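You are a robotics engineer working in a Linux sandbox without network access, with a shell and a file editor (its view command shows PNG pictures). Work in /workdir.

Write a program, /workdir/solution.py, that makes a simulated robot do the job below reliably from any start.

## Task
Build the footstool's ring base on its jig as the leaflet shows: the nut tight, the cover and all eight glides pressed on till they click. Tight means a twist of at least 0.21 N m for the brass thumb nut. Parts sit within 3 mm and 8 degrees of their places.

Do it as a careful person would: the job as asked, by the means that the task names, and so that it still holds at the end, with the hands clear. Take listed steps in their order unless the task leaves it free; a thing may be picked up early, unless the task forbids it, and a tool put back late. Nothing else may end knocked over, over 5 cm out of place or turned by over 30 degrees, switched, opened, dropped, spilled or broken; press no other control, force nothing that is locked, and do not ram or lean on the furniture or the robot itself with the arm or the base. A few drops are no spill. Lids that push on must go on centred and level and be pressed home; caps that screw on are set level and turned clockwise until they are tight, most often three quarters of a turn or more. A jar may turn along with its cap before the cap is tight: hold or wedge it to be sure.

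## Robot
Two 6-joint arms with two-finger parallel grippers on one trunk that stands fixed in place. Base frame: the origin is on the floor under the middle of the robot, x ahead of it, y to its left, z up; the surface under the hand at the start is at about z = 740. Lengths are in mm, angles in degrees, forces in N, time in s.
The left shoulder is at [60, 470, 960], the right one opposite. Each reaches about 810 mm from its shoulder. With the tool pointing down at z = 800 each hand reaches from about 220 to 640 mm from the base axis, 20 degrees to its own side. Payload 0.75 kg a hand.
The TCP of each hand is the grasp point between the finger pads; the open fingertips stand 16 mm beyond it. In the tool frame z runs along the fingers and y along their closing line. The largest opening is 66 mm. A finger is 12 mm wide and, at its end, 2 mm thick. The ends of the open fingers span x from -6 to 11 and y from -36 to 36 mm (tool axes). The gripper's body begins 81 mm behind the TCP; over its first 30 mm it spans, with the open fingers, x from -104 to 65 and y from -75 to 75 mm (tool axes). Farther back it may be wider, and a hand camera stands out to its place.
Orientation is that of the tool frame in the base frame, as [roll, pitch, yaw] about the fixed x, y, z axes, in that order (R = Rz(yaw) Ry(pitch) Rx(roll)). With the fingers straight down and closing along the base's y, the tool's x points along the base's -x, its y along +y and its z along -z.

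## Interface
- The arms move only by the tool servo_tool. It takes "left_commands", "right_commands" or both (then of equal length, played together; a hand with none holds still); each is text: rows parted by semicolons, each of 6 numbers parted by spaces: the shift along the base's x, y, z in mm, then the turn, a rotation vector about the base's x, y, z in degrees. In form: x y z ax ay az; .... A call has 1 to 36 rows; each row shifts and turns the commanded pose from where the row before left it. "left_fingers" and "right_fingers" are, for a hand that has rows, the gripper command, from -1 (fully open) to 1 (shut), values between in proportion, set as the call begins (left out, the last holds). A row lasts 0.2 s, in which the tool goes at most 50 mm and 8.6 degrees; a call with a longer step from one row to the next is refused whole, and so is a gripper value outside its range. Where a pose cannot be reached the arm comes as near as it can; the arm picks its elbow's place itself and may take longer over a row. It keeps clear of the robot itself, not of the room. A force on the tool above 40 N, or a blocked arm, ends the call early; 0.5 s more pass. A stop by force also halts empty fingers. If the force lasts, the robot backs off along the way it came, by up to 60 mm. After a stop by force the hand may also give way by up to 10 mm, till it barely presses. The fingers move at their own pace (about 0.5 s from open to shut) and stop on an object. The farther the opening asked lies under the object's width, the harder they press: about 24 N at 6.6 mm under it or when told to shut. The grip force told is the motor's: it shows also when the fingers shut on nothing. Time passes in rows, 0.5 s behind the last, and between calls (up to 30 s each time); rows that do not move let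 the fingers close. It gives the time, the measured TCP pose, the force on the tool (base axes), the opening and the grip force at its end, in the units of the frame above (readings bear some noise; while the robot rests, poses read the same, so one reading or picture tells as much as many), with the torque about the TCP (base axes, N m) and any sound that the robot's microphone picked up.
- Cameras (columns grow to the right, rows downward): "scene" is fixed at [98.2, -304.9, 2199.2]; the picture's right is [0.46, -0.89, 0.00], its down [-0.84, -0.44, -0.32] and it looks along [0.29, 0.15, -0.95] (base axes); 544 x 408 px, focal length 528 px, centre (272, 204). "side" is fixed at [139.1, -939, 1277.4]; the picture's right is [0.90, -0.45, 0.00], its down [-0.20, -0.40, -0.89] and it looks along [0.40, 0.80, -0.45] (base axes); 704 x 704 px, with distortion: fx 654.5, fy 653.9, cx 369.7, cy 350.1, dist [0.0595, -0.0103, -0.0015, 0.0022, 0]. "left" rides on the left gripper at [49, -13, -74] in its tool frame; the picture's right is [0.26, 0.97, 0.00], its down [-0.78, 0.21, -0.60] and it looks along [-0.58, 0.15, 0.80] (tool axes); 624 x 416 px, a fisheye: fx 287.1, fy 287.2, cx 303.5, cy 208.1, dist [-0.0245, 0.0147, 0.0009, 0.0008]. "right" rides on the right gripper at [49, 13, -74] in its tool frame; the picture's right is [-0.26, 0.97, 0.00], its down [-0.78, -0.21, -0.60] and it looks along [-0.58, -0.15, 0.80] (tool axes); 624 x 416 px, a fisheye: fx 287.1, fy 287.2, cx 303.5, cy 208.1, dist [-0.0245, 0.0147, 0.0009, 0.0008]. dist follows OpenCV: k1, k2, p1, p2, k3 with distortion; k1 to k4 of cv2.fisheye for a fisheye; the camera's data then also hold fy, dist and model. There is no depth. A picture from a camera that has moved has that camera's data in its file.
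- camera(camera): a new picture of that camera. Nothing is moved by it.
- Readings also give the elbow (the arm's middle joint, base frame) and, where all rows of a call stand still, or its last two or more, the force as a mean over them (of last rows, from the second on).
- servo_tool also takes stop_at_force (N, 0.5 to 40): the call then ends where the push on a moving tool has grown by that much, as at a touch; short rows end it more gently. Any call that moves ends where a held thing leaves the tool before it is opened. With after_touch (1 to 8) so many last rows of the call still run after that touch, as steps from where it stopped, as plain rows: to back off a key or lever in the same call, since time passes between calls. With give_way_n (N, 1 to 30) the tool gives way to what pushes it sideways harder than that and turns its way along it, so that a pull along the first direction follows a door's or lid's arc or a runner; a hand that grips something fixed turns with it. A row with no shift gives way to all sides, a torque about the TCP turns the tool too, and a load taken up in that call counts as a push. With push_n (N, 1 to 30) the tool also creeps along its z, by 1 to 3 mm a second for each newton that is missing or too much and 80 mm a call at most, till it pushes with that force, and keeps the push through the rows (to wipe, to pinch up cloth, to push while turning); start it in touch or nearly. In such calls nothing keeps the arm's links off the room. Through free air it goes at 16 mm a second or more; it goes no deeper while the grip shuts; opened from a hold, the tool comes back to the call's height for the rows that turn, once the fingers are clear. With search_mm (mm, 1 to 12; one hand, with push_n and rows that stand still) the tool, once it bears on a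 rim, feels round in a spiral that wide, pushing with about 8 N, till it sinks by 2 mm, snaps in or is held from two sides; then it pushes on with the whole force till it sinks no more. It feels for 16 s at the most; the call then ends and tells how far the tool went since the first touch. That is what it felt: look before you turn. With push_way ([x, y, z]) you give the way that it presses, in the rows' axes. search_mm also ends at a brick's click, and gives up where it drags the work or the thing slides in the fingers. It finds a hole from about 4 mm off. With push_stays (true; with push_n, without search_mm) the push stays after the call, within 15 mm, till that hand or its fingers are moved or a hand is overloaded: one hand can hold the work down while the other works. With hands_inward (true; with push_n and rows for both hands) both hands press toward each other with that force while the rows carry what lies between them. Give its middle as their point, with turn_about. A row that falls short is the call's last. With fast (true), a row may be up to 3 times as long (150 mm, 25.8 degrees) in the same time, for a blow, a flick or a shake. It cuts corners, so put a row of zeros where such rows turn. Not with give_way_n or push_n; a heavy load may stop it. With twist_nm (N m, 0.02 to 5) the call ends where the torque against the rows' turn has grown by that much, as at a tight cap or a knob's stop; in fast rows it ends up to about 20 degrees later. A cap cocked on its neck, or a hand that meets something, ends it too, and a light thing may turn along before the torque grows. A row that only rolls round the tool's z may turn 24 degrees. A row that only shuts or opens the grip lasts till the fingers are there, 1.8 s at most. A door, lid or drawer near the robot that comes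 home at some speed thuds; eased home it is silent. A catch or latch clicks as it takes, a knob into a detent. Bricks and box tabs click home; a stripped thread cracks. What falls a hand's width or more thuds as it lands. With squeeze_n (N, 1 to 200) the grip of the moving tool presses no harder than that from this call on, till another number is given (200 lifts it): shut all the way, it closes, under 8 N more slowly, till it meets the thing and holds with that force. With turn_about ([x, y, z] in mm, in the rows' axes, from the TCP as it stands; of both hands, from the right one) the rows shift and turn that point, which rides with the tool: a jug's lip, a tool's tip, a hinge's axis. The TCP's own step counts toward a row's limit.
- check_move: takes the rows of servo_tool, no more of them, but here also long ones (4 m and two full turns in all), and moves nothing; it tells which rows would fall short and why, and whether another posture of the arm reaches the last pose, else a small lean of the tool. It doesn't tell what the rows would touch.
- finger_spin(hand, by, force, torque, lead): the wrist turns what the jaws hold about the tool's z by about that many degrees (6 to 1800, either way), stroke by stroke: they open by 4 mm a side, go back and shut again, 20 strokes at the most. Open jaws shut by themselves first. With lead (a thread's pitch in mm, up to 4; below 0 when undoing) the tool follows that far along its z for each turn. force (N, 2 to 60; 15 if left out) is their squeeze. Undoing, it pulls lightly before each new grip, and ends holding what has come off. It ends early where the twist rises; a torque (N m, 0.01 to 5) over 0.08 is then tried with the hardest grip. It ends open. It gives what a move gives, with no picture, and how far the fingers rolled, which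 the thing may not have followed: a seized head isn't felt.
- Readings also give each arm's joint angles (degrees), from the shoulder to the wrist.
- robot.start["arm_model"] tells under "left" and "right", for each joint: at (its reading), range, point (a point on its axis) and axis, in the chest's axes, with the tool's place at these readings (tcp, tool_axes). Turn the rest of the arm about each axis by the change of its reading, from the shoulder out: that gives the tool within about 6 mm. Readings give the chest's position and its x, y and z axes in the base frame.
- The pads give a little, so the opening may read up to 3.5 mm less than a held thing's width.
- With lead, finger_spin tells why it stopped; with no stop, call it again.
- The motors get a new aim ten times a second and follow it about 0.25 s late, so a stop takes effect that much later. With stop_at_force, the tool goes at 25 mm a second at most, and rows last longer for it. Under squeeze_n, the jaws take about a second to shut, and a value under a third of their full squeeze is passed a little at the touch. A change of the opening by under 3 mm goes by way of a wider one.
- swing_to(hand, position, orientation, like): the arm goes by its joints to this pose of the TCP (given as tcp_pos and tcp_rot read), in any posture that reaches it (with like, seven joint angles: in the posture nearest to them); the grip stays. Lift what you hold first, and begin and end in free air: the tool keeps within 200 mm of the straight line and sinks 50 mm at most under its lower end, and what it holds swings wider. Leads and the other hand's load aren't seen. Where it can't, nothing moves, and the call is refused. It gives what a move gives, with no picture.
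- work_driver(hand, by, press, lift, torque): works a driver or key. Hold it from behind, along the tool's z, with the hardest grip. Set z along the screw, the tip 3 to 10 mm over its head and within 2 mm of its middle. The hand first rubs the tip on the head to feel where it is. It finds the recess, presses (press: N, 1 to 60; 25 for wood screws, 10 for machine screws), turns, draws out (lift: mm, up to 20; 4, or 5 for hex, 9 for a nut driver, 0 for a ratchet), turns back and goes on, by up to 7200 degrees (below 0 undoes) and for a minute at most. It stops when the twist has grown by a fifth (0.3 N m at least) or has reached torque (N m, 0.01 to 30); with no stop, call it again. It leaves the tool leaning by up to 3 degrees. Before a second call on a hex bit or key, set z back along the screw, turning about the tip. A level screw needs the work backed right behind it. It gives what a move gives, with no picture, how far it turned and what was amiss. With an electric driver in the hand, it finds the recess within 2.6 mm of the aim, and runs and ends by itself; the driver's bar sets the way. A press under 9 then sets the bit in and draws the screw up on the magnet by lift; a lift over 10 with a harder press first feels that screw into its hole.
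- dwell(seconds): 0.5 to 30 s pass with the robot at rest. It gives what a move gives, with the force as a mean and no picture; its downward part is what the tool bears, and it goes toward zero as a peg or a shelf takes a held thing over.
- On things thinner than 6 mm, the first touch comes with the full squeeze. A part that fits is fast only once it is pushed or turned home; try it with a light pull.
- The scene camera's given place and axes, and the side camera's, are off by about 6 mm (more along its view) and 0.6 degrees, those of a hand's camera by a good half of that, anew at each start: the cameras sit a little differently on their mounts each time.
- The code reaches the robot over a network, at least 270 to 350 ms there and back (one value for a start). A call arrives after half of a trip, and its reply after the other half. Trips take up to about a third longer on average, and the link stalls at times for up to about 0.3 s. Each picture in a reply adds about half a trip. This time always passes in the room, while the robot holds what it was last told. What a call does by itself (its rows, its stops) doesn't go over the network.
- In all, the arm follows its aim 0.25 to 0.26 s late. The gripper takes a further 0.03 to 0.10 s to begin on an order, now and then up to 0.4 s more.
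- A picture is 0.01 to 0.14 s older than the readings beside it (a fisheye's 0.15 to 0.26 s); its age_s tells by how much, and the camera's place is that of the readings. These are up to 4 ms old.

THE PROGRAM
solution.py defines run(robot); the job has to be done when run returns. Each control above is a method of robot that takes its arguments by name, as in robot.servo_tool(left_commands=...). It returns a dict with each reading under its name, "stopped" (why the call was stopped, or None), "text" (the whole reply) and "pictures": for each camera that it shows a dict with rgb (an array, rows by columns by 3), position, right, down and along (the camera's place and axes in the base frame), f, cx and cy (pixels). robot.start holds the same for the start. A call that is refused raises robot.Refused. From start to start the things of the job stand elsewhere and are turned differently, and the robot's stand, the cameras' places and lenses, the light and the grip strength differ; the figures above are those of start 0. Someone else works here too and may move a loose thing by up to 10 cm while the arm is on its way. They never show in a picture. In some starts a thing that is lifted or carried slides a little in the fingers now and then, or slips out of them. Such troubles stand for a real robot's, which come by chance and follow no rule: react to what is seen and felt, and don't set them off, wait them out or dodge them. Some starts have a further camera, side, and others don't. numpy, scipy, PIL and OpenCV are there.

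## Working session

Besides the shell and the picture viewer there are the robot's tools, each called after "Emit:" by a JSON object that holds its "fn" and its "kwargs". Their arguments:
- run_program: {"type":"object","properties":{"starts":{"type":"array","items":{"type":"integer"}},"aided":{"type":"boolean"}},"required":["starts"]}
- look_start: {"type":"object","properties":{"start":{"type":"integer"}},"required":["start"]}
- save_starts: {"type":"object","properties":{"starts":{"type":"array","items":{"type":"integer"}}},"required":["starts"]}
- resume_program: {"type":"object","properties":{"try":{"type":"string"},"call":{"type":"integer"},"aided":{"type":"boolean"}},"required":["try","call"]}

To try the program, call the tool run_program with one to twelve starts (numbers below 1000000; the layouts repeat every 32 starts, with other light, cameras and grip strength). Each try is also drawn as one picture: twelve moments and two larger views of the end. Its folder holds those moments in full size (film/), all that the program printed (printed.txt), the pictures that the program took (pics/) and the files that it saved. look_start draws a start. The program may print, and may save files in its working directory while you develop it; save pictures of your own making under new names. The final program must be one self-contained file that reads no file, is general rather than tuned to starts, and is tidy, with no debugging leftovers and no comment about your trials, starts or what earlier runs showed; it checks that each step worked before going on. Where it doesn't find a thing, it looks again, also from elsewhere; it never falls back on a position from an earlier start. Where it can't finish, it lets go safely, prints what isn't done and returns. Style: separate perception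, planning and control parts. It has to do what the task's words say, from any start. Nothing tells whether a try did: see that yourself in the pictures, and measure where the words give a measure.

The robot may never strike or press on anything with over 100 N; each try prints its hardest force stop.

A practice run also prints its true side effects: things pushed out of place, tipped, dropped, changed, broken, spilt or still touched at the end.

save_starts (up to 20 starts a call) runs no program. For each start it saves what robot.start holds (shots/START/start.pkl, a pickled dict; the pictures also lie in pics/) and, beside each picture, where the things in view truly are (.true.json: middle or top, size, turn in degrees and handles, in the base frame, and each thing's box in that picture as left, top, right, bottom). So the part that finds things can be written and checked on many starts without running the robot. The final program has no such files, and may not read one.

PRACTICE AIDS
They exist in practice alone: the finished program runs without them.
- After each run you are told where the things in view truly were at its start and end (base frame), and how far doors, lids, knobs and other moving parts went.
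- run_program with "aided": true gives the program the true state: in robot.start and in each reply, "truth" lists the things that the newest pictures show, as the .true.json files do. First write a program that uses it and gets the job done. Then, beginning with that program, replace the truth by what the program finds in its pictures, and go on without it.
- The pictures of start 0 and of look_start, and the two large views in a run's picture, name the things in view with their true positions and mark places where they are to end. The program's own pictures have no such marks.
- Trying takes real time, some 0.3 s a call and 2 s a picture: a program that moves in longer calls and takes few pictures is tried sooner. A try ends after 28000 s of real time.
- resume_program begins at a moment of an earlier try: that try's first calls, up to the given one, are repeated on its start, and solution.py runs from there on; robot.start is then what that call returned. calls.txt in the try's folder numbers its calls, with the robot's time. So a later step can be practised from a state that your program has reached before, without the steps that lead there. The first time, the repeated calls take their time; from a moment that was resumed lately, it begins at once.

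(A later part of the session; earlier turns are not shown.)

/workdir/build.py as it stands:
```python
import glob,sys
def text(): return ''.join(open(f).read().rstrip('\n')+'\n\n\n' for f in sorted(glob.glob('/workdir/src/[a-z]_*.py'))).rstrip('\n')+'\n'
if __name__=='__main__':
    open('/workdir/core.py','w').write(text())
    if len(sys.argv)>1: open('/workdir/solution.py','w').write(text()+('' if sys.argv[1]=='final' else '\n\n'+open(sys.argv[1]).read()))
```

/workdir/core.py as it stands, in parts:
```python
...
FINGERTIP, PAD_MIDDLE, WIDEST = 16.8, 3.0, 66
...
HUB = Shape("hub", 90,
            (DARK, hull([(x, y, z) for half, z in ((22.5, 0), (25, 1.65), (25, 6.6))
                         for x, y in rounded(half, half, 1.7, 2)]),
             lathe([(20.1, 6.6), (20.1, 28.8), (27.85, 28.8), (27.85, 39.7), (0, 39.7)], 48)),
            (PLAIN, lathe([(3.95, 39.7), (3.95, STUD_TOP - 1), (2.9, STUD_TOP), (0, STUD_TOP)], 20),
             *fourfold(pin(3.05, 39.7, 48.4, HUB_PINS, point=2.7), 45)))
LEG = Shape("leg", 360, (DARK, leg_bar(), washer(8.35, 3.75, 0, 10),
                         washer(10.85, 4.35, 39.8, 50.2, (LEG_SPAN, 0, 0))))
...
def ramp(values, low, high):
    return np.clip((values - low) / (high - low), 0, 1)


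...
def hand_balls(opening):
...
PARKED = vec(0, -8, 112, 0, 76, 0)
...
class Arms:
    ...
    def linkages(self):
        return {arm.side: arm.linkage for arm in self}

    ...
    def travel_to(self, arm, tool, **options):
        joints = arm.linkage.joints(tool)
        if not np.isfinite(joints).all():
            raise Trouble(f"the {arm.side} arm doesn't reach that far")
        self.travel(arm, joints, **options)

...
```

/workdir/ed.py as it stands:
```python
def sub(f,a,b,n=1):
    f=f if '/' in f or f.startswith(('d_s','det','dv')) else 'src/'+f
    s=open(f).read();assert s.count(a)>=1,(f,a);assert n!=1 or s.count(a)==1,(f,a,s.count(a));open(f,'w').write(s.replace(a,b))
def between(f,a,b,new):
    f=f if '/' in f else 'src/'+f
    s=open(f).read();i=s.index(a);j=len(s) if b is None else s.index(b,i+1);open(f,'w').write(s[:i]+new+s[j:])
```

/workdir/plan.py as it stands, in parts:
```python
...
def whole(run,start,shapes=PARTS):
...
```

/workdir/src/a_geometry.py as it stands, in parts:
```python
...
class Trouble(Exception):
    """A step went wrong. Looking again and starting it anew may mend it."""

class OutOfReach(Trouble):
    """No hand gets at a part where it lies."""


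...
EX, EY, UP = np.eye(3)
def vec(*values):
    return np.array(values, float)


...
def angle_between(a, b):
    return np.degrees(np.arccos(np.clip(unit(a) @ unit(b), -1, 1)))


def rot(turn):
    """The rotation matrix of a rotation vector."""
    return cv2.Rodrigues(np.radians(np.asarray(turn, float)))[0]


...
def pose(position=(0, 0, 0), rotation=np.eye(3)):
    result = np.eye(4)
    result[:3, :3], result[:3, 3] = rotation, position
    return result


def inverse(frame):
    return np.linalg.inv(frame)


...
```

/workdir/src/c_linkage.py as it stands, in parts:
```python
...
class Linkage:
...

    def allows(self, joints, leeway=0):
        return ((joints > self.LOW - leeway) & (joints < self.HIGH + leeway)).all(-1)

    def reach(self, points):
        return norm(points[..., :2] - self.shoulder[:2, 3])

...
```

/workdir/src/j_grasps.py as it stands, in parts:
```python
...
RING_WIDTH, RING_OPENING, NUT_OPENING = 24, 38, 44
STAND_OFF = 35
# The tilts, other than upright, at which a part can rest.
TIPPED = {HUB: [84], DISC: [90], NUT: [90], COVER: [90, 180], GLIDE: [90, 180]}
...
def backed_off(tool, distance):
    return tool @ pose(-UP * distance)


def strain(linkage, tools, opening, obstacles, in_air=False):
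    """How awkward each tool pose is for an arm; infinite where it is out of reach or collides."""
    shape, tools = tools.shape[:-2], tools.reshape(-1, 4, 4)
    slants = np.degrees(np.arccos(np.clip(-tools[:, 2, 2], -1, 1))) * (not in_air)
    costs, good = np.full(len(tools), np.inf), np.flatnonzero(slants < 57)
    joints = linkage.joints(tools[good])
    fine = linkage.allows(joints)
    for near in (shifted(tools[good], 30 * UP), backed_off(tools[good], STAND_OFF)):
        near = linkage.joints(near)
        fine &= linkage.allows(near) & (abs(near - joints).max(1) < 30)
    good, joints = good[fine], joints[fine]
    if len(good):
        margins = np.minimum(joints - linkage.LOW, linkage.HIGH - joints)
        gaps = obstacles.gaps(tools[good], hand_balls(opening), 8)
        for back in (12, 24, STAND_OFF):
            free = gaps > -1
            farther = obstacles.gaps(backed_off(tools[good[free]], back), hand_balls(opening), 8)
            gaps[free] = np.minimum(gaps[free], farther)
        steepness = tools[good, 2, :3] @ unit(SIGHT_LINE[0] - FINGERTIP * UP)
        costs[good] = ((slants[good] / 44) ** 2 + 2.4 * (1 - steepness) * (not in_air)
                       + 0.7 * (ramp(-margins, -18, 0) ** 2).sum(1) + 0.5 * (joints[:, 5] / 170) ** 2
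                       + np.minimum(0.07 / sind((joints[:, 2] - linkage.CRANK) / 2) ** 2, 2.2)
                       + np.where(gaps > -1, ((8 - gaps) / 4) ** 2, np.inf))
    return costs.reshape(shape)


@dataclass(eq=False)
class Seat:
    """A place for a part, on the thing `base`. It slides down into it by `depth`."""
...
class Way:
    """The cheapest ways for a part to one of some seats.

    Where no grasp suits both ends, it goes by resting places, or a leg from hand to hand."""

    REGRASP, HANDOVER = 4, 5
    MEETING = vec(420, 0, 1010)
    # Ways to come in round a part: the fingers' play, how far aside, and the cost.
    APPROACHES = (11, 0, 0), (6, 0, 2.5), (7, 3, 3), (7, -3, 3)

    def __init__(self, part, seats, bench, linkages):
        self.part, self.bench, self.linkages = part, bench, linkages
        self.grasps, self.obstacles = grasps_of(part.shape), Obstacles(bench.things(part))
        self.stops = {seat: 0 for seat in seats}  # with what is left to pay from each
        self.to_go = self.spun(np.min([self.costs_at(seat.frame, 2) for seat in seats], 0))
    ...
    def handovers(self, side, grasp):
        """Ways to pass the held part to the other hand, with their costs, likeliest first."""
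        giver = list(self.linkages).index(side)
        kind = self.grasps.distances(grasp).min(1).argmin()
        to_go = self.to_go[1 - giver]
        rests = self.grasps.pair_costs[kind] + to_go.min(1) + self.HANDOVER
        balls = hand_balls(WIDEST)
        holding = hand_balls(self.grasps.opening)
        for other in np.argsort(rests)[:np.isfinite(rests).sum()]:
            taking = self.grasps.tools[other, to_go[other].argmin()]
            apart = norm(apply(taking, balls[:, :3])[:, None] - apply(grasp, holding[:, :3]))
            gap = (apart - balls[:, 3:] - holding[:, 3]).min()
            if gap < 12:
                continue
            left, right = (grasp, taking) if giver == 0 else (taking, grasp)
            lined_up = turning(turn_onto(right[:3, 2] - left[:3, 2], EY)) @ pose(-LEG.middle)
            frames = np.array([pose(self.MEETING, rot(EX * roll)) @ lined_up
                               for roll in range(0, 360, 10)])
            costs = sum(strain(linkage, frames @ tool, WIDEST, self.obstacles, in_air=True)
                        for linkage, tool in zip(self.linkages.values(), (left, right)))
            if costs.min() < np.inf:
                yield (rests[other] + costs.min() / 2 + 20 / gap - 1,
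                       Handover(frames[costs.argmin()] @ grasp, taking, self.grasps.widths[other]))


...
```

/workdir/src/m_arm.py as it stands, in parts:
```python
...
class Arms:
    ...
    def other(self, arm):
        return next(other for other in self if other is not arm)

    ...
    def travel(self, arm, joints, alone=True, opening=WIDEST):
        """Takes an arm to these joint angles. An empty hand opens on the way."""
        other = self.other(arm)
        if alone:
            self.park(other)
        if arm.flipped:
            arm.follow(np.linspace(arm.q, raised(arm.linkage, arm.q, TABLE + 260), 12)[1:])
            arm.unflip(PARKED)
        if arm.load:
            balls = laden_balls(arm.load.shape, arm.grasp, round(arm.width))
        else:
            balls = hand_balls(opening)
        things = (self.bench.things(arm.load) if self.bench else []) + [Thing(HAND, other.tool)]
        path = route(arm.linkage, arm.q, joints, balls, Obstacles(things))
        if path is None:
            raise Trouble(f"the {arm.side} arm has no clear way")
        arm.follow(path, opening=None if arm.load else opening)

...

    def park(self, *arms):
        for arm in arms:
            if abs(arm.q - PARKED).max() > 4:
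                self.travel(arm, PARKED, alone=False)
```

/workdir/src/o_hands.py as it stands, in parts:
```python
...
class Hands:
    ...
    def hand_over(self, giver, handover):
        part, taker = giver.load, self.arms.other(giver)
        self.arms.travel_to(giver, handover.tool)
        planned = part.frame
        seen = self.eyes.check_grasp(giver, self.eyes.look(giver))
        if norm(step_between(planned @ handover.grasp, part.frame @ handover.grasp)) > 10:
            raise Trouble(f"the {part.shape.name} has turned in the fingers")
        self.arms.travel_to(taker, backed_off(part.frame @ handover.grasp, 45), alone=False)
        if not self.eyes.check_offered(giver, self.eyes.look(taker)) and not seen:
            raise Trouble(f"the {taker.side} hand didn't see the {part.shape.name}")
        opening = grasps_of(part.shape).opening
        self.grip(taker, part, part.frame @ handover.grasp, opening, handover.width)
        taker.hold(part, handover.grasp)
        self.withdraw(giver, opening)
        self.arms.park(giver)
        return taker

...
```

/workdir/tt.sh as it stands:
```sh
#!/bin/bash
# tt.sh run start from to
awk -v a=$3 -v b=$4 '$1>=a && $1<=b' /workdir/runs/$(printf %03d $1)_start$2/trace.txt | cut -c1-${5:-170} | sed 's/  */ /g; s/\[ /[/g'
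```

```bash
cd /workdir && python3 - <<'E'
from ed import *
sub('j_grasps.py','def strain(linkage, tools, opening, obstacles, in_air=False):','def strain(linkage, tools, opening, obstacles):')
sub('j_grasps.py',', -1, 1))) * (not in_air)',', -1, 1)))')
sub('j_grasps.py','(1 - steepness) * (not in_air)','(1 - steepness)')
sub('j_grasps.py','''        margins = np.minimum(joints - linkage.LOW, linkage.HIGH - joints)
''','''        margins = linkage.margins(joints)
''')
between('c_linkage.py','    def allows(','    def reach(','''    def margins(self, joints):
        return np.minimum(joints - self.LOW, self.HIGH - joints)

    def allows(self, joints, leeway=0):
        return (self.margins(joints) > -leeway).all(-1)

''')
sub('j_grasps.py','''@dataclass(eq=False)
class Seat:''','''def strain_in_air(linkage, tools, obstacles):
    """The same for poses in mid-air, which have to leave ample room and play in all joints."""
    both = np.array([tools, backed_off(tools, HANDOVER_STAND_OFF)])
    joints = linkage.joints(both)
    gaps = np.min([obstacles.gaps(some, hand_balls(WIDEST), 50) for some in both], 0)
    good = linkage.allows(joints, -4).all(0) & (np.ptp(joints, axis=0).max(1) < 25) & (gaps > 22)
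    costs = (3 * (ramp(-linkage.margins(joints).min(0), -25, 0) ** 2).sum(1)
             + ramp(-gaps, -50, -22) ** 2 + ((joints[0, :, 3::2] / 230) ** 2).sum(1))
    return np.where(good, costs, np.inf)


@dataclass(eq=False)
class Seat:''')
sub('j_grasps.py','STAND_OFF = 35\n','STAND_OFF, HANDOVER_STAND_OFF = 35, 45\n')
sub('j_grasps.py','MEETING = vec(420, 0, 1010)','MEETINGS = vec(420, 0, 1010), vec(400, 0, 1090)')
between('j_grasps.py','            frames = np.array([pose(self.MEETING','            if costs.min() < np.inf:','''            frames = np.array([pose(meeting, rot(EX * roll)) @ lined_up
                               for meeting in self.MEETINGS for roll in range(0, 360, 10)])
            costs = sum(strain_in_air(linkage, frames @ tool, self.obstacles)
                        for linkage, tool in zip(self.linkages.values(), (left, right)))
''')
sub('o_hands.py','''        self.arms.travel_to(taker, backed_off(part.frame @ handover.grasp, 45), alone=False)
''','''        ready = backed_off(part.frame @ handover.grasp, HANDOVER_STAND_OFF)
        self.arms.travel_to(taker, ready, alone=False)
''')
E
grep -n "rot(EX \* roll)) @ lined_up\|lined_up =" src/j_grasps.py; cat plan.py; sed -n '/^def turn_onto/,/^def /p' src/a_geometry.py
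```

```text
348:            lined_up = turning(turn_onto(right[:3, 2] - left[:3, 2], EY)) @ pose(-LEG.middle)
349:            frames = np.array([pose(meeting, rot(EX * roll)) @ lined_up
from sim import *
def follow(x,B,K,seats):
    """kinematic run of one part to a seat"""
    out=''
    for it in range(7):
        w=Way(x,seats,B,K);p=w.first_grasp()
        if p is None:return out+' NOGRASP',None
        side,g=p.side,p.grasp;out+=f' {side[0]}{180-tilt_of(p.tool(x)):.0f}'
        for _ in range(4):
            st=w.next_stop(side,g)
            if st is None:return out+' NOSTOP',None
            if isinstance(st,Seat):break
            side='left' if side=='right' else 'right';g=st.grasp;out+='>'
        c,T=w.release(side,g,st);x.frame=T@inverse(g) if x.shape is not LEG else st.frame;out+=f'-{180-tilt_of(T):.0f}'
        if st in seats:return out+f'({c:.0f})',st
    return out+' NOEND',None
def whole(run,start,shapes=PARTS):
    B,K=state(run,start,1);o=[]
    for x in B.loose:x.frame=on_floor(x.shape,x.frame,B.things(x))
    if min(k.reach(B.jig.middle) for k in K.values())>=LEANING_REACH:
        p=plan_pull(B,K,B.jig.middle,UPRIGHT_REACH)
        for x in p.in_the_way:o.append('aside '+x.shape.name+follow(x,B,K,places_aside(x,B,K,Thing(JIG,p.goal)))[0])
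        B.slide_jig((p.goal-B.jig.frame)[:3,3]);o.append(f'pull {p.angle} {(p.goal-B.home)[:2,3].round()} {[round(k.reach(B.jig.middle)) for k in K.values()]}')
    for sh in (HUB,LEG,DISC,NUT,COVER,GLIDE):
      if sh in shapes:
        for _ in range(PARTS[sh]):
            c=[x for x in B.loose if x.shape is sh]
            if not c:o.append('NONE');continue
            x=min(c,key=lambda x:awkwardness(x,B));seats=free_seats(sh,B);t,st=follow(x,B,K,seats)
            if 'NOSTOP' in t:
                for _ in range(4):
                    m=plan_clearing(x,B,K)
                    if m:o.append('clear'+follow(m[0],B,K,m[1])[0]+str(apply(inverse(B.home),m[0].middle).round()))
                t,st=follow(x,B,K,seats)
            o.append(sh.name[0].upper()+t)
            x.frame=(st or seats[0]).frame
            if sh is NUT:x.frame=B.fitted_part(HUB).frame@pose(UP*NUT_SEAT)
            B.mark_fitted(x)
    return o
if __name__=='__main__':
    for a in sys.argv[1:]:print(a,*whole(*map(int,a.split('/'))),sep=' | ',flush=True)
def turn_onto(a, b):
    """The least turn that takes direction a to direction b."""
    axis = np.cross(a, b)
    if norm(axis) < 1e-9:
        axis = np.cross(a, EX if abs(unit(a)[0]) < 0.9 else EY)
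    return unit(axis) * angle_between(a, b)


class Mesh:
    """Closed triangle surfaces, with what it takes to tell their outline from any eye."""

    CREASE = 38

    def __init__(self, *shells):
        starts = np.cumsum([0] + [len(points) for points, _ in shells])
        self.points = np.vstack([points for points, _ in shells])
        faces = np.vstack([shell[1] + start for shell, start in zip(shells, starts)])
        a, b, c = self.points[faces.T]
        normals = np.cross(b - a, c - a)
        real = norm(normals) > 1e-7
        self.faces, self.normals = faces[real], unit(normals[real])
        sides = np.sort(np.vstack([self.faces[:, k] for k in ([0, 1], [1, 2], [2, 0])]), 1)
        order = np.lexsort(sides.T)
        twin = np.flatnonzero((sides[order[1:]] == sides[order[:-1]]).all(1))
        self.edges = sides[order[twin]]
        self.edge_faces = np.c_[order[twin], order[twin + 1]] % len(self.faces)
        first, second = self.normals[self.edge_faces.T]
        self.sharp = (first * second).sum(1) < cosd(self.CREASE)
        self.edge_shell = np.searchsorted(starts, self.edges[:, 0], "right") - 1

    def facing(self, eye):
        return ((eye - self.points[self.faces[:, 0]]) * self.normals).sum(1) > 0

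    def outline(self, eye, spacing):
        """Samples, `spacing` radians apart, of the rims and creases that face the eye.

        Returns their edges, their shares along these edges, and which are on a rim."""
        first, second = self.facing(eye)[self.edge_faces.T]
        edges = np.flatnonzero((first != second) | (first & second & self.sharp))
        a, b = self.points[self.edges[edges].T]
        lengths = norm(unit(a - eye) - unit(b - eye))
        ends = np.cumsum(lengths)
        along = np.arange(spacing / 2, ends[-1], spacing)
        which = np.searchsorted(ends, along)
        shares = 1 - (ends[which] - along) / lengths[which]
        return edges[which], 0.1 + 0.8 * shares, (first != second)[edges[which]]

    def depth(self, eye, rays):
        """How far each unit ray from the eye goes until it meets the surface."""
        front = self.facing(eye)
        a, b, c = self.points[self.faces[front].T] - eye
        rays32 = rays.astype(np.float32)
        inside = np.ones((len(rays), len(a)), bool)
        for p, q in ((a, b), (b, c), (c, a)):
            inside &= rays32 @ np.cross(p, q).T.astype(np.float32) <= 0
        ray, face = np.nonzero(inside)
        normals = self.normals[front][face]
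        reach = (normals * a[face]).sum(1) / np.minimum((normals * rays[ray]).sum(1), -1e-9)
        nearest = np.full(len(rays), np.inf)
        np.minimum.at(nearest, ray, reach)
        return nearest

    def dots(self, spacing, faces):
        """Points spread evenly over some of the faces."""
        a, b, c = corners = self.points[self.faces[faces].T]
        counts = np.ceil(2 * norm(np.cross(b - a, c - a)) / spacing ** 2).astype(int)
        shares = np.random.default_rng(0).dirichlet((1, 1, 1), counts.sum())
        points = np.einsum("nk,knc->nc", shares, np.repeat(corners, counts, 1))
        cells = np.floor(points / spacing) @ (1, 1e3, 1e6)
        return points[np.unique(cells, return_index=True)[1]]


def skin(loops):
```

```bash
cd /workdir && python3 - <<'E'
from ed import *
sub('j_grasps.py','MEETINGS = vec(420, 0, 1010), vec(400, 0, 1090)','MEETING = vec(420, 0, 1010)')
between('j_grasps.py','            frames = np.array([pose(meeting','            costs = sum(strain_in_air','''            frames = np.array([pose(self.MEETING, rot(EX * tilt) @ rot(EY * roll)) @ lined_up
                               for tilt in (-25, 0, 25) for roll in range(0, 360, 15)])
''')
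between('m_arm.py','        other = self.other(arm)\n        if alone:','        if arm.flipped:','''        other = self.other(arm)
        if alone:
            self.park(other)
''')
between('m_arm.py','    def park(self',None,'''    def park(self, *arms):
        """Parks the arms. Where one is hemmed in, the other one goes first."""
        for arm in arms:
            if abs(arm.q - PARKED).max() > 4:
                try:
                    self.travel(arm, PARKED, alone=False)
                except NoWay:
                    self.travel(self.other(arm), PARKED, alone=False)
                    self.travel(arm, PARKED, alone=False)
''')
sub('m_arm.py','raise Trouble(f"the {arm.side} arm has no clear way")','raise NoWay(f"the {arm.side} arm has no clear way")')
sub('a_geometry.py','class OutOfReach(','''class NoWay(Trouble):
    """An arm has no clear path."""


class OutOfReach(''')
E
python3 build.py; cat > t.py <<'E'
from plan import *
import plan
ns=Way.next_stop
def nx(w,side,g):
    st=ns(w,side,g)
    if isinstance(st,Handover) and not hasattr(st,'p'):
        st.p=1;o='left' if side=='right' else 'right';F=st.tool@inverse(g)
        print('     ',side,w.linkages[side].joints(st.tool).round(),w.linkages[o].joints(F@st.grasp).round(),st.width)
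    return st
Way.next_stop=nx
for a in '30/26 30/7 30/19 30/15 29/21 29/25 29/10 28/0 28/14 30/4'.split():
    t=time.time();print(a,*whole(*map(int,a.split('/')),(HUB,LEG)),round(time.time()-t),sep=' | ',flush=True)
E
python3 - < t.py
```

```text
      left [ 37.  27. 100. 116.  52.  32.] [ 48.  26.  59.  19.  68. -61.] 9.0
      right [51. 24. 63. -1. 61. 34.] [ 44.  17. 108. 132.  32.  48.] 16.4
30/26 | pull 152 [-58.  31.] [578, 658] | H r23-33(2) | L l5-5(0) | L l15-15(1) | L l30-17(1) | L l14>>-25(2) | 19
      left [ 43.  22. 110. 128.  37.  54.] [49. 24. 63.  4. 62. 42.] 16.4
      right [ 45.  25.  61.  23.  66. -53.] [ 38.  26. 100. 112.  52.  38.] 16.4
30/7 | aside glide r9-9(0) | pull 152 [-51.  26.] [578, 660] | H r52-51 r21-21(2) | L l5-5(0) | L l15-15(1) | L l12-35(2) | L l4>>-25(2) | 25
      left [38. 29. 69. 52. 72.  6.] [  33.   42.   51.   54.   79. -133.] 16.4
      left [42. 22. 80. 37. 46. 81.] [42. 16. 86. 39. 46. 20.] 9.0
      right [  33.   36.   55.   54.   76. -139.] [ 37.  31.  71.  54.  67. -27.] 16.4
30/19 | H r27-27(3) | L l10-5(0) | L l24-3(1) | L l9>-44(4) | L l9>>-23(2) | 30
30/15 | aside glide r10-9(0) | pull 152 [-50.  27.] [579, 656] | H r45-45 r21-21(2) | L l6-5(0) | L l15-15(1) | L l15-15(1) | L l5-25(2) | 13
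      left [ 38.  24. 100. 110.  48.  61.] [46. 28. 57. 14. 70. 42.] 16.4
      right [ 46.  26.  61.  20.  66. -55.] [ 37.  27. 100. 113.  55.  39.] 16.4
29/21 | H r27-27(3) | L l6-5(0) | L l6-25(1) | L l6-25(1) | L l19>>-25(2) | 19
      left [ 42.  20. 108. 130.  36.  63.] [51. 26. 60. -1. 60. 42.] 16.4
      right [ 31.  41.  61.  76.  77. -38.] [ 32.  37.  76.  84.  76. -52.] 16.4
29/25 | H r27-27(3) | L l5-5(0) | L l15-15(1) | L l6-25(1) | L l10>>-23(2) | 20
      left [ 30.  38.  83. 100.  70. -15.] [ 34.  30.  95. 106.  67. -25.] 16.4
29/10 | aside glide r1-3(0) | pull 152 [-24.  13.] [579, 632] | H r21-21(1) | L l5-5(0) | L l4-28(3) | L l1-25(1) | L l18>-22(1) | 18
      left [  53.   27.   61.   11.   67. -136.] [ 37.  25.  94.  94.  45. -15.] 16.4
28/0 | aside glide r21-16(0) | aside glide r19-21(0) | pull 198 [-85. -29.] [667, 592] | H r28-39(3) | L l5-5(1) | L l22-44(4) | L l21-27(2) | L l20>-13(1) | 36
      left [ 31.  29.  84.  94.  63. -82.] [35. 29. 92. 96. 60. 89.] 16.4
28/14 | aside glide r3-3(0) | pull 194 [-64. -16.] [644, 579] | H r40-39(3) | L l5-5(1) | L l45-45(4) | L l37-38(2) | L l17>-25(2) | 34
30/4 | aside leg l4-11(0) | aside leg l32-31(1) | pull 152 [-53.  29.] [580, 652] | H r20-21(2) | L l5-5(0) | L l6-25(1) | L l14-5(2) | L l9-33(2) | 25
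```

```bash
cd /workdir && echo "{'tries':6}" > cfg.txt && python3 build.py d_trace.py
```

```text
(no output)
```

Emit:
{"fn": "run_program", "kwargs": {"starts": [10,20,21,25,26,43,32,37], "aided": true}}

```text
start 10: the program ran to its end; ended at 1392 s after 616 calls; force stops 0; side effects: none; picture: runs/031_start10/film.png
truly, at the start (base frame, mm): stool leg middle [293.0, 368.0, 752.0], turned -98.0 degrees; stool leg middle [409.0, 323.0, 782.0], turned -90.0 degrees; stool leg middle [580.0, 283.0, 755.0], turned -28.0 degrees; stool leg middle [598.0, 388.0, 755.0], turned 31.0 degrees; stool hub middle [377.0, -374.0, 783.0], turned 71.0 degrees; clamp disc middle [547.0, -331.0, 759.0], turned -90.0 degrees; brass thumb nut middle [696.0, -343.0, 746.0], turned 163.0 degrees; hub cover middle [437.0, -460.0, 750.0], turned 108.0 degrees; ring glide middle [363.0, -308.0, 756.0], turned 141.0 degrees; ring glide middle [267.0, -77.0, 747.0], turned -26.0 degrees; ring glide middle [513.0, -222.0, 756.0], turned -88.0 degrees; ring glide middle [280.0, -265.0, 747.0], turned -154.0 degrees; ring glide middle [637.0, -314.0, 747.0], turned -139.0 degrees; ring glide middle [450.0, -363.0, 756.0], turned 78.0 degrees; ring glide middle [276.0, -340.0, 747.0], turned -36.0 degrees; ring glide middle [497.0, -473.0, 747.0], turned 7.0 degrees
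truly, at the end (base frame, mm): stool leg middle [501.0, -24.0, 820.0], turned -45.0 degrees; stool leg middle [382.0, 95.0, 820.0], turned 136.0 degrees; stool leg middle [382.0, -24.0, 820.0], turned -134.0 degrees; stool leg middle [501.0, 96.0, 820.0], turned 45.0 degrees; stool hub middle [441.0, 36.0, 789.0], turned -2.0 degrees; clamp disc middle [441.0, 36.0, 809.0], turned -127.0 degrees; brass thumb nut middle [441.0, 36.0, 819.0], turned -167.0 degrees; hub cover middle [441.0, 36.0, 824.0], turned -101.0 degrees; ring glide middle [544.0, -66.0, 853.0], turned -100.0 degrees; ring glide middle [339.0, -67.0, 853.0], turned 42.0 degrees; ring glide middle [586.0, 36.0, 853.0], turned -21.0 degrees; ring glide middle [442.0, -109.0, 853.0], turned 120.0 degrees; ring glide middle [544.0, 139.0, 853.0], turned -157.0 degrees; ring glide middle [339.0, 138.0, 853.0], turned -150.0 degrees; ring glide middle [296.0, 36.0, 853.0], turned -97.0 degrees; ring glide middle [441.0, 181.0, 853.0], turned 10.0 degrees
DONE 616 calls 113 pics 107 cpu (0.27, 2156) []

start 20: the program ran to its end; ended at 1374 s after 614 calls; force stops 0; side effects: none; picture: runs/031_start20/film.png
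truly, at the start (base frame, mm): stool leg middle [410.0, 326.0, 756.0], turned 79.0 degrees; stool leg middle [502.0, 272.0, 782.0], turned -89.0 degrees; stool leg middle [562.0, 273.0, 782.0], turned -89.0 degrees; stool leg middle [622.0, 273.0, 782.0], turned -89.0 degrees; stool hub middle [665.0, -259.0, 783.0], turned 83.0 degrees; clamp disc middle [647.0, -381.0, 759.0], turned -90.0 degrees; brass thumb nut middle [368.0, -234.0, 746.0], turned 0.0 degrees; hub cover middle [508.0, -397.0, 759.0], turned -121.0 degrees; ring glide middle [443.0, -338.0, 756.0], turned 178.0 degrees; ring glide middle [387.0, -342.0, 747.0], turned 92.0 degrees; ring glide middle [423.0, -493.0, 747.0], turned -111.0 degrees; ring glide middle [629.0, -435.0, 756.0], turned -93.0 degrees; ring glide middle [587.0, -358.0, 756.0], turned 134.0 degrees; ring glide middle [651.0, -490.0, 747.0], turned -154.0 degrees; ring glide middle [599.0, -229.0, 756.0], turned -173.0 degrees; ring glide middle [534.0, -461.0, 747.0], turned 69.0 degrees
truly, at the end (base frame, mm): stool leg middle [631.0, 19.0, 820.0], turned 41.0 degrees; stool leg middle [512.0, 29.0, 820.0], turned 130.0 degrees; stool leg middle [621.0, -100.0, 820.0], turned -50.0 degrees; stool leg middle [502.0, -89.0, 820.0], turned -140.0 degrees; stool hub middle [566.0, -35.0, 789.0], turned 84.0 degrees; clamp disc middle [566.0, -35.0, 809.0], turned -52.0 degrees; brass thumb nut middle [566.0, -35.0, 819.0], turned -24.0 degrees; hub cover middle [566.0, -35.0, 824.0], turned 92.0 degrees; ring glide middle [456.0, -128.0, 853.0], turned -151.0 degrees; ring glide middle [422.0, -23.0, 853.0], turned 44.0 degrees; ring glide middle [660.0, -146.0, 853.0], turned 117.0 degrees; ring glide middle [579.0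, 110.0, 853.0], turned 15.0 degrees; ring glide middle [473.0, 76.0, 853.0], turned -67.0 degrees; ring glide middle [677.0, 59.0, 853.0], turned -70.0 degrees; ring glide middle [554.0, -179.0, 853.0], turned 154.0 degrees; ring glide middle [711.0, -47.0, 853.0], turned 17.0 degrees
DONE 614 calls 104 pics 124 cpu (0.28, 2168) ["378:a cover isn't where it was"]

start 21: the program ran to its end; ended at 1468 s after 645 calls; force stops 0; side effects: none; picture: runs/031_start21/film.png
truly, at the start (base frame, mm): stool leg middle [352.0, 400.0, 782.0], turned -95.0 degrees; stool leg middle [287.0, 366.0, 749.0], turned -97.0 degrees; stool leg middle [474.0, 495.0, 750.0], turned -174.0 degrees; stool leg middle [602.0, 405.0, 749.0], turned -94.0 degrees; stool hub middle [674.0, -244.0, 774.0], turned -153.0 degrees; clamp disc middle [547.0, -281.0, 759.0], turned -90.0 degrees; brass thumb nut middle [542.0, -384.0, 746.0], turned -102.0 degrees; hub cover middle [281.0, -144.0, 750.0], turned -61.0 degrees; ring glide middle [367.0, -169.0, 756.0], turned 158.0 degrees; ring glide middle [377.0, -313.0, 756.0], turned 180.0 degrees; ring glide middle [492.0, -244.0, 756.0], turned -108.0 degrees; ring glide middle [481.0, -400.0, 747.0], turned -73.0 degrees; ring glide middle [500.0, -180.0, 756.0], turned 91.0 degrees; ring glide middle [425.0, -404.0, 747.0], turned -6.0 degrees; ring glide middle [376.0, -370.0, 747.0], turned -127.0 degrees; ring glide middle [446.0, -130.0, 756.0], turned 166.0 degrees
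truly, at the end (base frame, mm): stool leg middle [405.0, 134.0, 820.0], turned 135.0 degrees; stool leg middle [404.0, 15.0, 820.0], turned -135.0 degrees; stool leg middle [523.0, 14.0, 820.0], turned -45.0 degrees; stool leg middle [524.0, 134.0, 820.0], turned 45.0 degrees; stool hub middle [464.0, 74.0, 789.0], turned -91.0 degrees; clamp disc middle [464.0, 74.0, 809.0], turned 25.0 degrees; brass thumb nut middle [464.0, 74.0, 819.0], turned -172.0 degrees; hub cover middle [464.0, 74.0, 824.0], turned -149.0 degrees; ring glide middle [361.0, -28.0, 853.0], turned -5.0 degrees; ring glide middle [464.0, -71.0, 853.0], turned -34.0 degrees; ring glide middle [567.0, -28.0, 853.0], turned -26.0 degrees; ring glide middle [464.0, 219.0, 853.0], turned -68.0 degrees; ring glide middle [609.0, 74.0, 853.0], turned -95.0 degrees; ring glide middle [361.0, 177.0, 853.0], turned 42.0 degrees; ring glide middle [319.0, 74.0, 853.0], turned 169.0 degrees; ring glide middle [567.0, 177.0, 853.0], turned -13.0 degrees
DONE 645 calls 112 pics 139 cpu (0.32, 2181) ["42:a hub doesn't lie as it did", "54:a hub isn't where it was", '76:felt', "159:a leg doesn't lie as it did"]

start 25: the program ran to its end; ended at 1341 s after 570 calls; force stops 0; side effects: none; picture: runs/031_start25/film.png
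truly, at the start (base frame, mm): stool leg middle [274.0, 343.0, 749.0], turned 93.0 degrees; stool leg middle [409.0, 373.0, 782.0], turned -90.0 degrees; stool leg middle [619.0, 388.0, 750.0], turned -84.0 degrees; stool leg middle [488.0, 393.0, 782.0], turned -66.0 degrees; stool hub middle [455.0, -280.0, 783.0], turned -179.0 degrees; clamp disc middle [547.0, -281.0, 759.0], turned -90.0 degrees; brass thumb nut middle [282.0, -276.0, 746.0], turned 74.0 degrees; hub cover middle [434.0, -397.0, 750.0], turned -125.0 degrees; ring glide middle [546.0, -179.0, 756.0], turned -11.0 degrees; ring glide middle [543.0, -387.0, 747.0], turned -48.0 degrees; ring glide middle [294.0, -229.0, 747.0], turned -2.0 degrees; ring glide middle [351.0, -227.0, 756.0], turned -163.0 degrees; ring glide middle [270.0, -126.0, 747.0], turned 66.0 degrees; ring glide middle [281.0, -176.0, 747.0], turned 44.0 degrees; ring glide middle [475.0, -210.0, 756.0], turned -21.0 degrees; ring glide middle [330.0, -164.0, 756.0], turned 163.0 degrees
truly, at the end (base frame, mm): stool leg middle [405.0, 15.0, 820.0], turned -135.0 degrees; stool leg middle [405.0, 134.0, 820.0], turned 136.0 degrees; stool leg middle [523.0, 14.0, 820.0], turned -45.0 degrees; stool leg middle [524.0, 134.0, 820.0], turned 45.0 degrees; stool hub middle [464.0, 74.0, 789.0], turned -91.0 degrees; clamp disc middle [465.0, 74.0, 809.0], turned 30.0 degrees; brass thumb nut middle [464.0, 74.0, 819.0], turned -82.0 degrees; hub cover middle [464.0, 74.0, 824.0], turned -47.0 degrees; ring glide middle [567.0, 177.0, 853.0], turned 34.0 degrees; ring glide middle [609.0, 74.0, 853.0], turned -31.0 degrees; ring glide middle [361.0, 177.0, 853.0], turned -119.0 degrees; ring glide middle [464.0, -71.0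, 853.0], turned -10.0 degrees; ring glide middle [319.0, 74.0, 853.0], turned -56.0 degrees; ring glide middle [464.0, 219.0, 853.0], turned 10.0 degrees; ring glide middle [567.0, -29.0, 853.0], turned -36.0 degrees; ring glide middle [361.0, -29.0, 853.0], turned -30.0 degrees
DONE 570 calls 103 pics 121 cpu (0.3, 2196) ['69:felt', '143:the leg has turned in the fingers', "508:a glide doesn't lie as it did", "520:a glide isn't where it was"]

start 26: the program ran to its end; ended at 1524 s after 649 calls; force stops 0; side effects: none; picture: runs/031_start26/film.png
truly, at the start (base frame, mm): stool leg middle [428.0, 333.0, 782.0], turned -108.0 degrees; stool leg middle [623.0, 401.0, 757.0], turned -52.0 degrees; stool leg middle [519.0, 323.0, 782.0], turned -90.0 degrees; stool leg middle [672.0, 310.0, 752.0], turned 159.0 degrees; stool hub middle [657.0, -242.0, 780.0], turned 61.0 degrees; clamp disc middle [597.0, -331.0, 759.0], turned -90.0 degrees; brass thumb nut middle [461.0, -285.0, 755.0], turned -34.0 degrees; hub cover middle [362.0, -246.0, 759.0], turned -164.0 degrees; ring glide middle [592.0, -467.0, 747.0], turned 42.0 degrees; ring glide middle [442.0, -217.0, 756.0], turned 39.0 degrees; ring glide middle [335.0, -380.0, 747.0], turned -21.0 degrees; ring glide middle [437.0, -409.0, 747.0], turned -130.0 degrees; ring glide middle [673.0, -336.0, 747.0], turned 168.0 degrees; ring glide middle [532.0, -380.0, 756.0], turned 115.0 degrees; ring glide middle [384.0, -414.0, 747.0], turned 22.0 degrees; ring glide middle [657.0, -412.0, 747.0], turned 158.0 degrees
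truly, at the end (base frame, mm): stool leg middle [453.0, 86.0, 820.0], turned 138.0 degrees; stool leg middle [576.0, -28.0, 820.0], turned -43.0 degrees; stool leg middle [572.0, 92.0, 820.0], turned 48.0 degrees; stool leg middle [458.0, -33.0, 820.0], turned -132.0 degrees; stool hub middle [515.0, 29.0, 789.0], turned 91.0 degrees; clamp disc middle [515.0, 30.0, 809.0], turned 18.0 degrees; brass thumb nut middle [515.0, 29.0, 819.0], turned -95.0 degrees; hub cover middle [515.0, 29.0, 824.0], turned 57.0 degrees; ring glide middle [408.0, 127.0, 853.0], turned 175.0 degrees; ring glide middle [417.0, -78.0, 853.0], turned 94.0 degrees; ring glide middle [522.0, -116.0, 853.0], turned -92.0 degrees; ring glide middle [622.0, -69.0, 853.0], turned -43.0 degrees; ring glide middle [660.0, 36.0, 853.0], turned 165.0 degrees; ring glide middle [370.0, 23.0, 853.0], turned 74.0 degrees; ring glide middle [613.0, 136.0, 853.0], turned 117.0 degrees; ring glide middle [509.0, 174.0, 853.0], turned 54.0 degrees
DONE 649 calls 105 pics 144 cpu (0.28, 2182) ['92:felt', '174:the leg has turned in the fingers', '189:the leg has turned in the fingers', '376:felt', '460:felt']

start 43: the program ran to its end; ended at 1564 s after 724 calls; force stops 0; side effects: none; picture: runs/031_start43/film.png
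truly, at the start (base frame, mm): stool leg middle [445.0, 417.0, 760.0], turned 82.0 degrees; stool leg middle [509.0, 323.0, 782.0], turned -90.0 degrees; stool leg middle [555.0, 377.0, 758.0], turned 94.0 degrees; stool leg middle [677.0, 347.0, 752.0], turned -124.0 degrees; stool hub middle [754.0, -281.0, 774.0], turned -69.0 degrees; clamp disc middle [647.0, -331.0, 759.0], turned -90.0 degrees; brass thumb nut middle [504.0, -458.0, 746.0], turned -119.0 degrees; hub cover middle [367.0, -345.0, 750.0], turned 61.0 degrees; ring glide middle [558.0, -330.0, 756.0], turned 78.0 degrees; ring glide middle [661.0, -418.0, 747.0], turned -96.0 degrees; ring glide middle [568.0, -290.0, 756.0], turned -84.0 degrees; ring glide middle [490.0, -286.0, 756.0], turned -2.0 degrees; ring glide middle [361.0, 76.0, 747.0], turned 172.0 degrees; ring glide middle [372.0, -242.0, 747.0], turned -41.0 degrees; ring glide middle [425.0, -441.0, 747.0], turned -139.0 degrees; ring glide middle [564.0, -189.0, 756.0], turned 171.0 degrees
truly, at the end (base frame, mm): stool leg middle [620.0, 92.0, 820.0], turned 49.0 degrees; stool leg middle [502.0, 86.0, 820.0], turned 139.0 degrees; stool leg middle [627.0, -27.0, 820.0], turned -41.0 degrees; stool leg middle [508.0, -34.0, 820.0], turned -131.0 degrees; stool hub middle [564.0, 29.0, 789.0], turned 2.0 degrees; clamp disc middle [564.0, 30.0, 809.0], turned -104.0 degrees; brass thumb nut middle [564.0, 29.0, 819.0], turned 132.0 degrees; hub cover middle [564.0, 29.0, 824.0], turned -18.0 degrees; ring glide middle [709.0, 38.0, 853.0], turned 165.0 degrees; ring glide middle [661.0, 138.0, 853.0], turned 48.0 degrees; ring glide middle [420.0, 21.0, 853.0], turned 74.0 degrees; ring glide middle [573.0, -116.0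, 853.0], turned -175.0 degrees; ring glide middle [456.0, 125.0, 853.0], turned -113.0 degrees; ring glide middle [468.0, -79.0, 853.0], turned 87.0 degrees; ring glide middle [673.0, -67.0, 853.0], turned 171.0 degrees; ring glide middle [556.0, 174.0, 853.0], turned -124.0 degrees
DONE 724 calls 117 pics 114 cpu (0.27, 2167) ['112:felt', '241:the thumb nut has turned in the fingers', "468:a glide doesn't lie as it did", "642:a glide isn't where it was"]

start 32: the program ran to its end; ended at 1325 s after 605 calls; force stops 0; side effects: none; picture: runs/031_start32/film.png
truly, at the start (base frame, mm): stool leg middle [711.0, 298.0, 749.0], turned 95.0 degrees; stool leg middle [470.0, 313.0, 762.0], turned -55.0 degrees; stool leg middle [558.0, 263.0, 782.0], turned -87.0 degrees; stool leg middle [660.0, 164.0, 750.0], turned 178.0 degrees; stool hub middle [707.0, -270.0, 781.0], turned -152.0 degrees; clamp disc middle [647.0, -381.0, 759.0], turned -90.0 degrees; brass thumb nut middle [545.0, -368.0, 755.0], turned 25.0 degrees; hub cover middle [487.0, -495.0, 750.0], turned -126.0 degrees; ring glide middle [384.0, -246.0, 747.0], turned -72.0 degrees; ring glide middle [435.0, -267.0, 756.0], turned 116.0 degrees; ring glide middle [779.0, -456.0, 747.0], turned 23.0 degrees; ring glide middle [524.0, -210.0, 751.0], turned -173.0 degrees; ring glide middle [393.0, -312.0, 747.0], turned 101.0 degrees; ring glide middle [617.0, -457.0, 747.0], turned -66.0 degrees; ring glide middle [390.0, -426.0, 747.0], turned 51.0 degrees; ring glide middle [576.0, -230.0, 756.0], turned 104.0 degrees
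truly, at the end (base frame, mm): stool leg middle [628.0, 20.0, 820.0], turned 41.0 degrees; stool leg middle [617.0, -98.0, 820.0], turned -49.0 degrees; stool leg middle [509.0, 31.0, 820.0], turned 130.0 degrees; stool leg middle [499.0, -88.0, 820.0], turned -140.0 degrees; stool hub middle [563.0, -33.0, 789.0], turned -96.0 degrees; clamp disc middle [563.0, -34.0, 809.0], turned -56.0 degrees; brass thumb nut middle [563.0, -33.0, 819.0], turned 172.0 degrees; hub cover middle [563.0, -33.0, 824.0], turned -30.0 degrees; ring glide middle [551.0, -178.0, 853.0], turned -76.0 degrees; ring glide middle [452.0, -127.0, 853.0], turned 74.0 degrees; ring glide middle [576.0, 111.0, 853.0], turned 70.0 degrees; ring glide middle [674.0, 60.0, 853.0], turned 109.0 degrees; ring glide middle [470.0, 78.0, 853.0], turned 22.0 degrees; ring glide middle [708.0, -46.0, 853.0], turned -101.0 degrees; ring glide middle [657.0, -144.0, 853.0], turned -159.0 degrees; ring glide middle [419.0, -21.0, 853.0], turned -61.0 degrees
DONE 605 calls 103 pics 134 cpu (0.3, 2182) ['214:the leg has turned in the fingers', '283:felt']

start 37: the program ran to its end; ended at 1397 s after 606 calls; force stops 0; side effects: none; picture: runs/031_start37/film.png
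truly, at the start (base frame, mm): stool leg middle [623.0, 345.0, 750.0], turned -49.0 degrees; stool leg middle [357.0, 451.0, 756.0], turned -105.0 degrees; stool leg middle [469.0, 373.0, 782.0], turned -90.0 degrees; stool leg middle [358.0, 252.0, 752.0], turned -179.0 degrees; stool hub middle [577.0, -197.0, 783.0], turned -172.0 degrees; clamp disc middle [547.0, -281.0, 759.0], turned -90.0 degrees; brass thumb nut middle [660.0, -288.0, 746.0], turned -166.0 degrees; hub cover middle [324.0, -367.0, 750.0], turned -177.0 degrees; ring glide middle [359.0, -262.0, 756.0], turned 41.0 degrees; ring glide middle [519.0, -400.0, 747.0], turned 60.0 degrees; ring glide middle [470.0, -335.0, 756.0], turned 37.0 degrees; ring glide middle [378.0, -407.0, 747.0], turned -88.0 degrees; ring glide middle [390.0, -117.0, 751.0], turned -178.0 degrees; ring glide middle [311.0, -287.0, 756.0], turned 89.0 degrees; ring glide middle [272.0, -193.0, 747.0], turned 91.0 degrees; ring glide middle [484.0, -201.0, 756.0], turned -24.0 degrees
truly, at the end (base frame, mm): stool leg middle [404.0, 14.0, 820.0], turned -134.0 degrees; stool leg middle [523.0, 134.0, 820.0], turned 45.0 degrees; stool leg middle [404.0, 133.0, 820.0], turned 135.0 degrees; stool leg middle [523.0, 14.0, 820.0], turned -45.0 degrees; stool hub middle [464.0, 74.0, 789.0], turned 178.0 degrees; clamp disc middle [463.0, 73.0, 809.0], turned 22.0 degrees; brass thumb nut middle [464.0, 74.0, 819.0], turned 168.0 degrees; hub cover middle [464.0, 74.0, 824.0], turned -21.0 degrees; ring glide middle [361.0, -29.0, 853.0], turned -166.0 degrees; ring glide middle [567.0, 177.0, 853.0], turned -162.0 degrees; ring glide middle [361.0, 177.0, 853.0], turned 167.0 degrees; ring glide middle [464.0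, 219.0, 853.0], turned 170.0 degrees; ring glide middle [609.0, 74.0, 853.0], turned 40.0 degrees; ring glide middle [464.0, -71.0, 853.0], turned -32.0 degrees; ring glide middle [319.0, 74.0, 853.0], turned -62.0 degrees; ring glide middle [567.0, -29.0, 853.0], turned -39.0 degrees
DONE 606 calls 108 pics 129 cpu (0.29, 2161) ['67:felt', '330:felt']
```

```bash
cd /workdir; ./tt.sh 31 26 160 240 | grep -v "track\| at \[" ; ./tt.sh 31 25 130 175 | grep -v "track\| at \["; ./tt.sh 31 32 200 240 | grep -v "track\| at \[";  ./tt.sh 31 43 228 262 | grep -v "track\| at \["
```

```text
163 sits 1 True [0.4 0.8 0.3] | true [-117. -30. 80.] t0 y-134.0 err [0.8 0.9 0.9] tilt 0
163 STEP 6 a leg onto its pins
163 CARRY leg [107.9 377.2 18. ] 97 True
165 confirmed | true [109. 377. 17.] t95 y-52.0 err [1.4 -0. 0.8] tilt 95
165 grip left leg 5 20.0 9.0 [7. 64. 41. -1. 74. -18.]
171 gripped 8.9 29.2 [1.4 -1.7 1.6 0. -0.1 -0. ]
172 hand over left [36. 30. 99. 117. 59. 34.]
174 in hand True | true [-102. -26. 270.] t126 y-1.0 err [0.2 -0.7 2.1] tilt 127
174 TROUBLE hand_over the leg has turned in the fingers
174 CARRY leg [-101.8 -26.7 272.1] 127 False
174 hand over left [35. 32. 96. 112. 66. 57.]
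176 in hand True | true [-104. -23. 266.] t105 y-18.0 err [-0.8 -1.1 0.1] tilt 105
178 grip right leg 36 27.4 9.0 [41. 36. 44. 35. 82. -44.]
184 gripped 10.6 29.0 [5. -2. -1.9 -0.1 -0.9 -0.4]
187 hand over right [51. 24. 63. -1. 61. 34.]
189 in hand True | true [-102. -20. 273.] t90 y-153.0 err [0.5 1.1 0.5] tilt 90
189 TROUBLE hand_over the leg has turned in the fingers
189 lay down
194 touched down 26.0 [-0.1 0.1 -23.8 -0. 0.1 -0.1] [2.8 -0.1 5.6]
196 CARRY leg [-16.5 -481.1 34.8] 95 False
202 identify leg 3 0.79 0.77 n219 [-12.5 -486.2 9.5] 92
202 inspected | true [-13. -487. 10.] t90 y-178.0 err [0.5 0.8 -0.5] tilt 92
204 confirmed | true [-13. -487. 10.] t90 y-178.0 err [2.6 1.5 -1.7] tilt 90
204 grip right leg 38 20.0 9.0 [7. 26. 135. -147. 22. -14.]
210 gripped 9.2 29.2 [1.9 -0.1 0.5 0. -0.3 0. ]
211 hand over right [33. 34. 59. 62. 83. -144.]
213 in hand True | true [-100. -25. 268.] t37 y-126.0 err [-1.3 1.1 -0.2] tilt 36
215 grip left leg 59 27.4 16.4 [33. 41. 58. 63. 82. -104.]
221 gripped 16.3 28.7 [0.5 0.1 -1.2 -0. 0.1 0.3]
224 put left [-43.1 17. 55.4] 0 19
226 in hand True | true [6. -30. 110.] t0 y-45.0 err [1.3 0.8 -1.2] tilt 3
230 inserted [0.4 0.1 0.8 0.1 -0.2 -0.1] 25 [45. 52. 56. 0. 50. 1.]
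234 sits 1 True [0.7 0.4 0.8] | true [2. -29. 80.] t0 y-45.0 err [0.3 0.3 0.4] tilt 1
234 STEP 7 a check of the legs
234 LOOK OVER
240 sits 3 True [0.6 -0.1 0.3] | true [-118. 89. 80.] t0 y136.0 err [0.2 -0.8 -0.2] tilt 0
240 sits 3 True [0.9 0.8 0.8] | true [0. 89. 80.] t0 y45.0 err [0. -0.7 0.8] tilt 1
240 sits 3 True [0.7 0.5 1.2] | true [-117. -30. 80.] t0 y-134.0 err [-0.5 -1. 0.3] tilt 1
240 sits 3 True [0.9 0.1 0.6] | true [2. -29. 80.] t0 y-45.0 err [-0.4 -1. -0.3] tilt 1
240 displaced []
240 STEP 8 the clamp disc onto the stud
240 CARRY clamp disc [83. -354.7 18.3] 1 True
132 sits 1 True [0.9 1.3 0.5] | true [-59. -59. 80.] t0 y-135.0 err [0.2 0.3 1.7] tilt 0
132 STEP 6 a leg onto its pins
132 CARRY leg [154.9 314.1 10.5] 92 True
134 confirmed | true [155. 314. 10.] t90 y-84.0 err [-0.6 0.5 0.4] tilt 94
134 grip left leg 12 20.0 9.0 [2. 53. 65. 15. 61. 122.]
140 gripped 8.0 23.7 [0.7 -0.2 -0.4 -0. 0.2 0.2]
141 hand over left [43. 20. 108. 130. 36. 63.]
143 in hand True | true [-40. -72. 272.] t87 y-85.0 err [-0.4 0. 2.5] tilt 89
143 TROUBLE hand_over the leg has turned in the fingers
143 CARRY leg [-40.4 -72. 274.5] 89 False
143 hand over left [41. 20. 106. 117. 38. 79.]
145 in hand True | true [-45. -75. 266.] t93 y-75.0 err [-0.6 0.5 2.1] tilt 96
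147 grip right leg 27 27.4 16.4 [49. 30. 52. 4. 69. 48.]
154 gripped 16.8 24.0 [0.2 -0.1 1.1 0.2 -0. -0.2]
157 hand over right [31. 41. 62. 76. 77. -39.]
159 in hand True | true [-43. -73. 263.] t66 y-51.0 err [-0.5 -0.2 0.6] tilt 67
161 grip left leg 77 27.4 16.4 [32. 37. 77. 83. 75. -53.]
167 gripped 16.5 23.6 [0.6 0.6 -1.2 0. -0.1 -0. ]
170 put left [14.9 -13.9 55.5] 0 19
172 in hand True | true [60. -61. 107.] t1 y-46.0 err [0.3 0.8 2.3] tilt 1
203 identify leg 3 0.80 0.79 n184 [96.1 190.4 11.3] 92
203 inspected | true [96. 190. 10.] t90 y178.0 err [0.1 0.4 1.3] tilt 92
205 confirmed | true [96. 190. 10.] t90 y178.0 err [0.9 -0.1 1. ] tilt 90
205 grip left leg 21 20.0 9.0 [32. 62. 47. -9. 50. -133.]
211 gripped 9.5 33.1 [0.9 -0.2 1.3 0.2 -0.1 0. ]
212 hand over left [53. 27. 61. 11. 67. -136.]
214 in hand True | true [-143. 23. 270.] t67 y158.0 err [-1.3 -2.6 -2.9] tilt 64
214 TROUBLE hand_over the leg has turned in the fingers
214 CARRY leg [-144.3 20.4 267.1] 64 False
214 hand over left [54. 28. 57. 7. 72. -136.]
216 in hand True | true [-141. 25. 272.] t70 y158.0 err [-1.7 -2.5 -2. ] tilt 69
218 grip right leg 71 27.4 16.4 [37. 25. 91. 88. 44. -8.]
224 gripped 16.5 32.9 [-0.2 0.4 -0.4 0.1 -0.1 0.1]
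227 put right [-99.2 -42.3 55.3] 0 19
229 in hand True | true [-145. -87. 108.] t0 y-136.0 err [0.5 0.6 0.3] tilt 0
234 push 2.5 [432.4 -92.2 826.7] [8. 7.8 6.3]
234 inserted [-0.6 1.5 0.3 0. -0.1 -0.1] 13 [46. 55. 47. -2. 91. 0.]
238 sits 1 True [1.4 0.5 1. ] | true [-146. -85. 80.] t0 y-136.0 err [-0. 0.1 0.5] tilt 1
238 STEP 7 a check of the legs
238 LOOK OVER
229 sits 1 True [0.5 1. 1. ] | true [-79. 37. 69.] t0 y-65.0 err [0.9 1.7 1.1] tilt 1
229 STEP 9 the nut onto the stud and tight
229 CARRY thumb nut [-59.9 -481.2 6.5] 7 True
232 confirmed | true [-60. -482. 6.] t0 y-119.0 err [-0.1 0.5 0.6] tilt 8
232 grip right thumb nut 20 42 31 [11. 37. 99. -26. 47. -79.]
238 gripped 30.6 20.6 [0.1 0. -0.7 -0.2 0.1 -0. ]
239 put right [-78.2 38.3 80.2] 0 5
241 in hand True | true [-82. 43. 108.] t7 y-11.0 err [1.6 0.6 1.2] tilt 6
241 TROUBLE put the thumb nut has turned in the fingers
241 CARRY thumb nut [-80.4 43.6 109.2] 6 False
241 put right [-64. -472. 0.] 0 0
244 in hand True | true [-62. -477. 19.] t2 y53.0 err [0.8 1.6 0.4] tilt 3
249 CARRY thumb nut [-62.7 -472.2 6.7] 0 False
255 identify thumb nut 3 0.77 0.74 n287 [-64.6 -472.9 5.9] 2
255 inspected | true [-64. -474. 6.] t0 y53.0 err [-0.6 1.1 0.1] tilt 2
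257 confirmed | true [-64. -474. 6.] t0 y53.0 err [0.7 -0.2 0.2] tilt 3
257 grip right thumb nut 25 42 31 [14. 34. 109. -41. 36. -80.]
```

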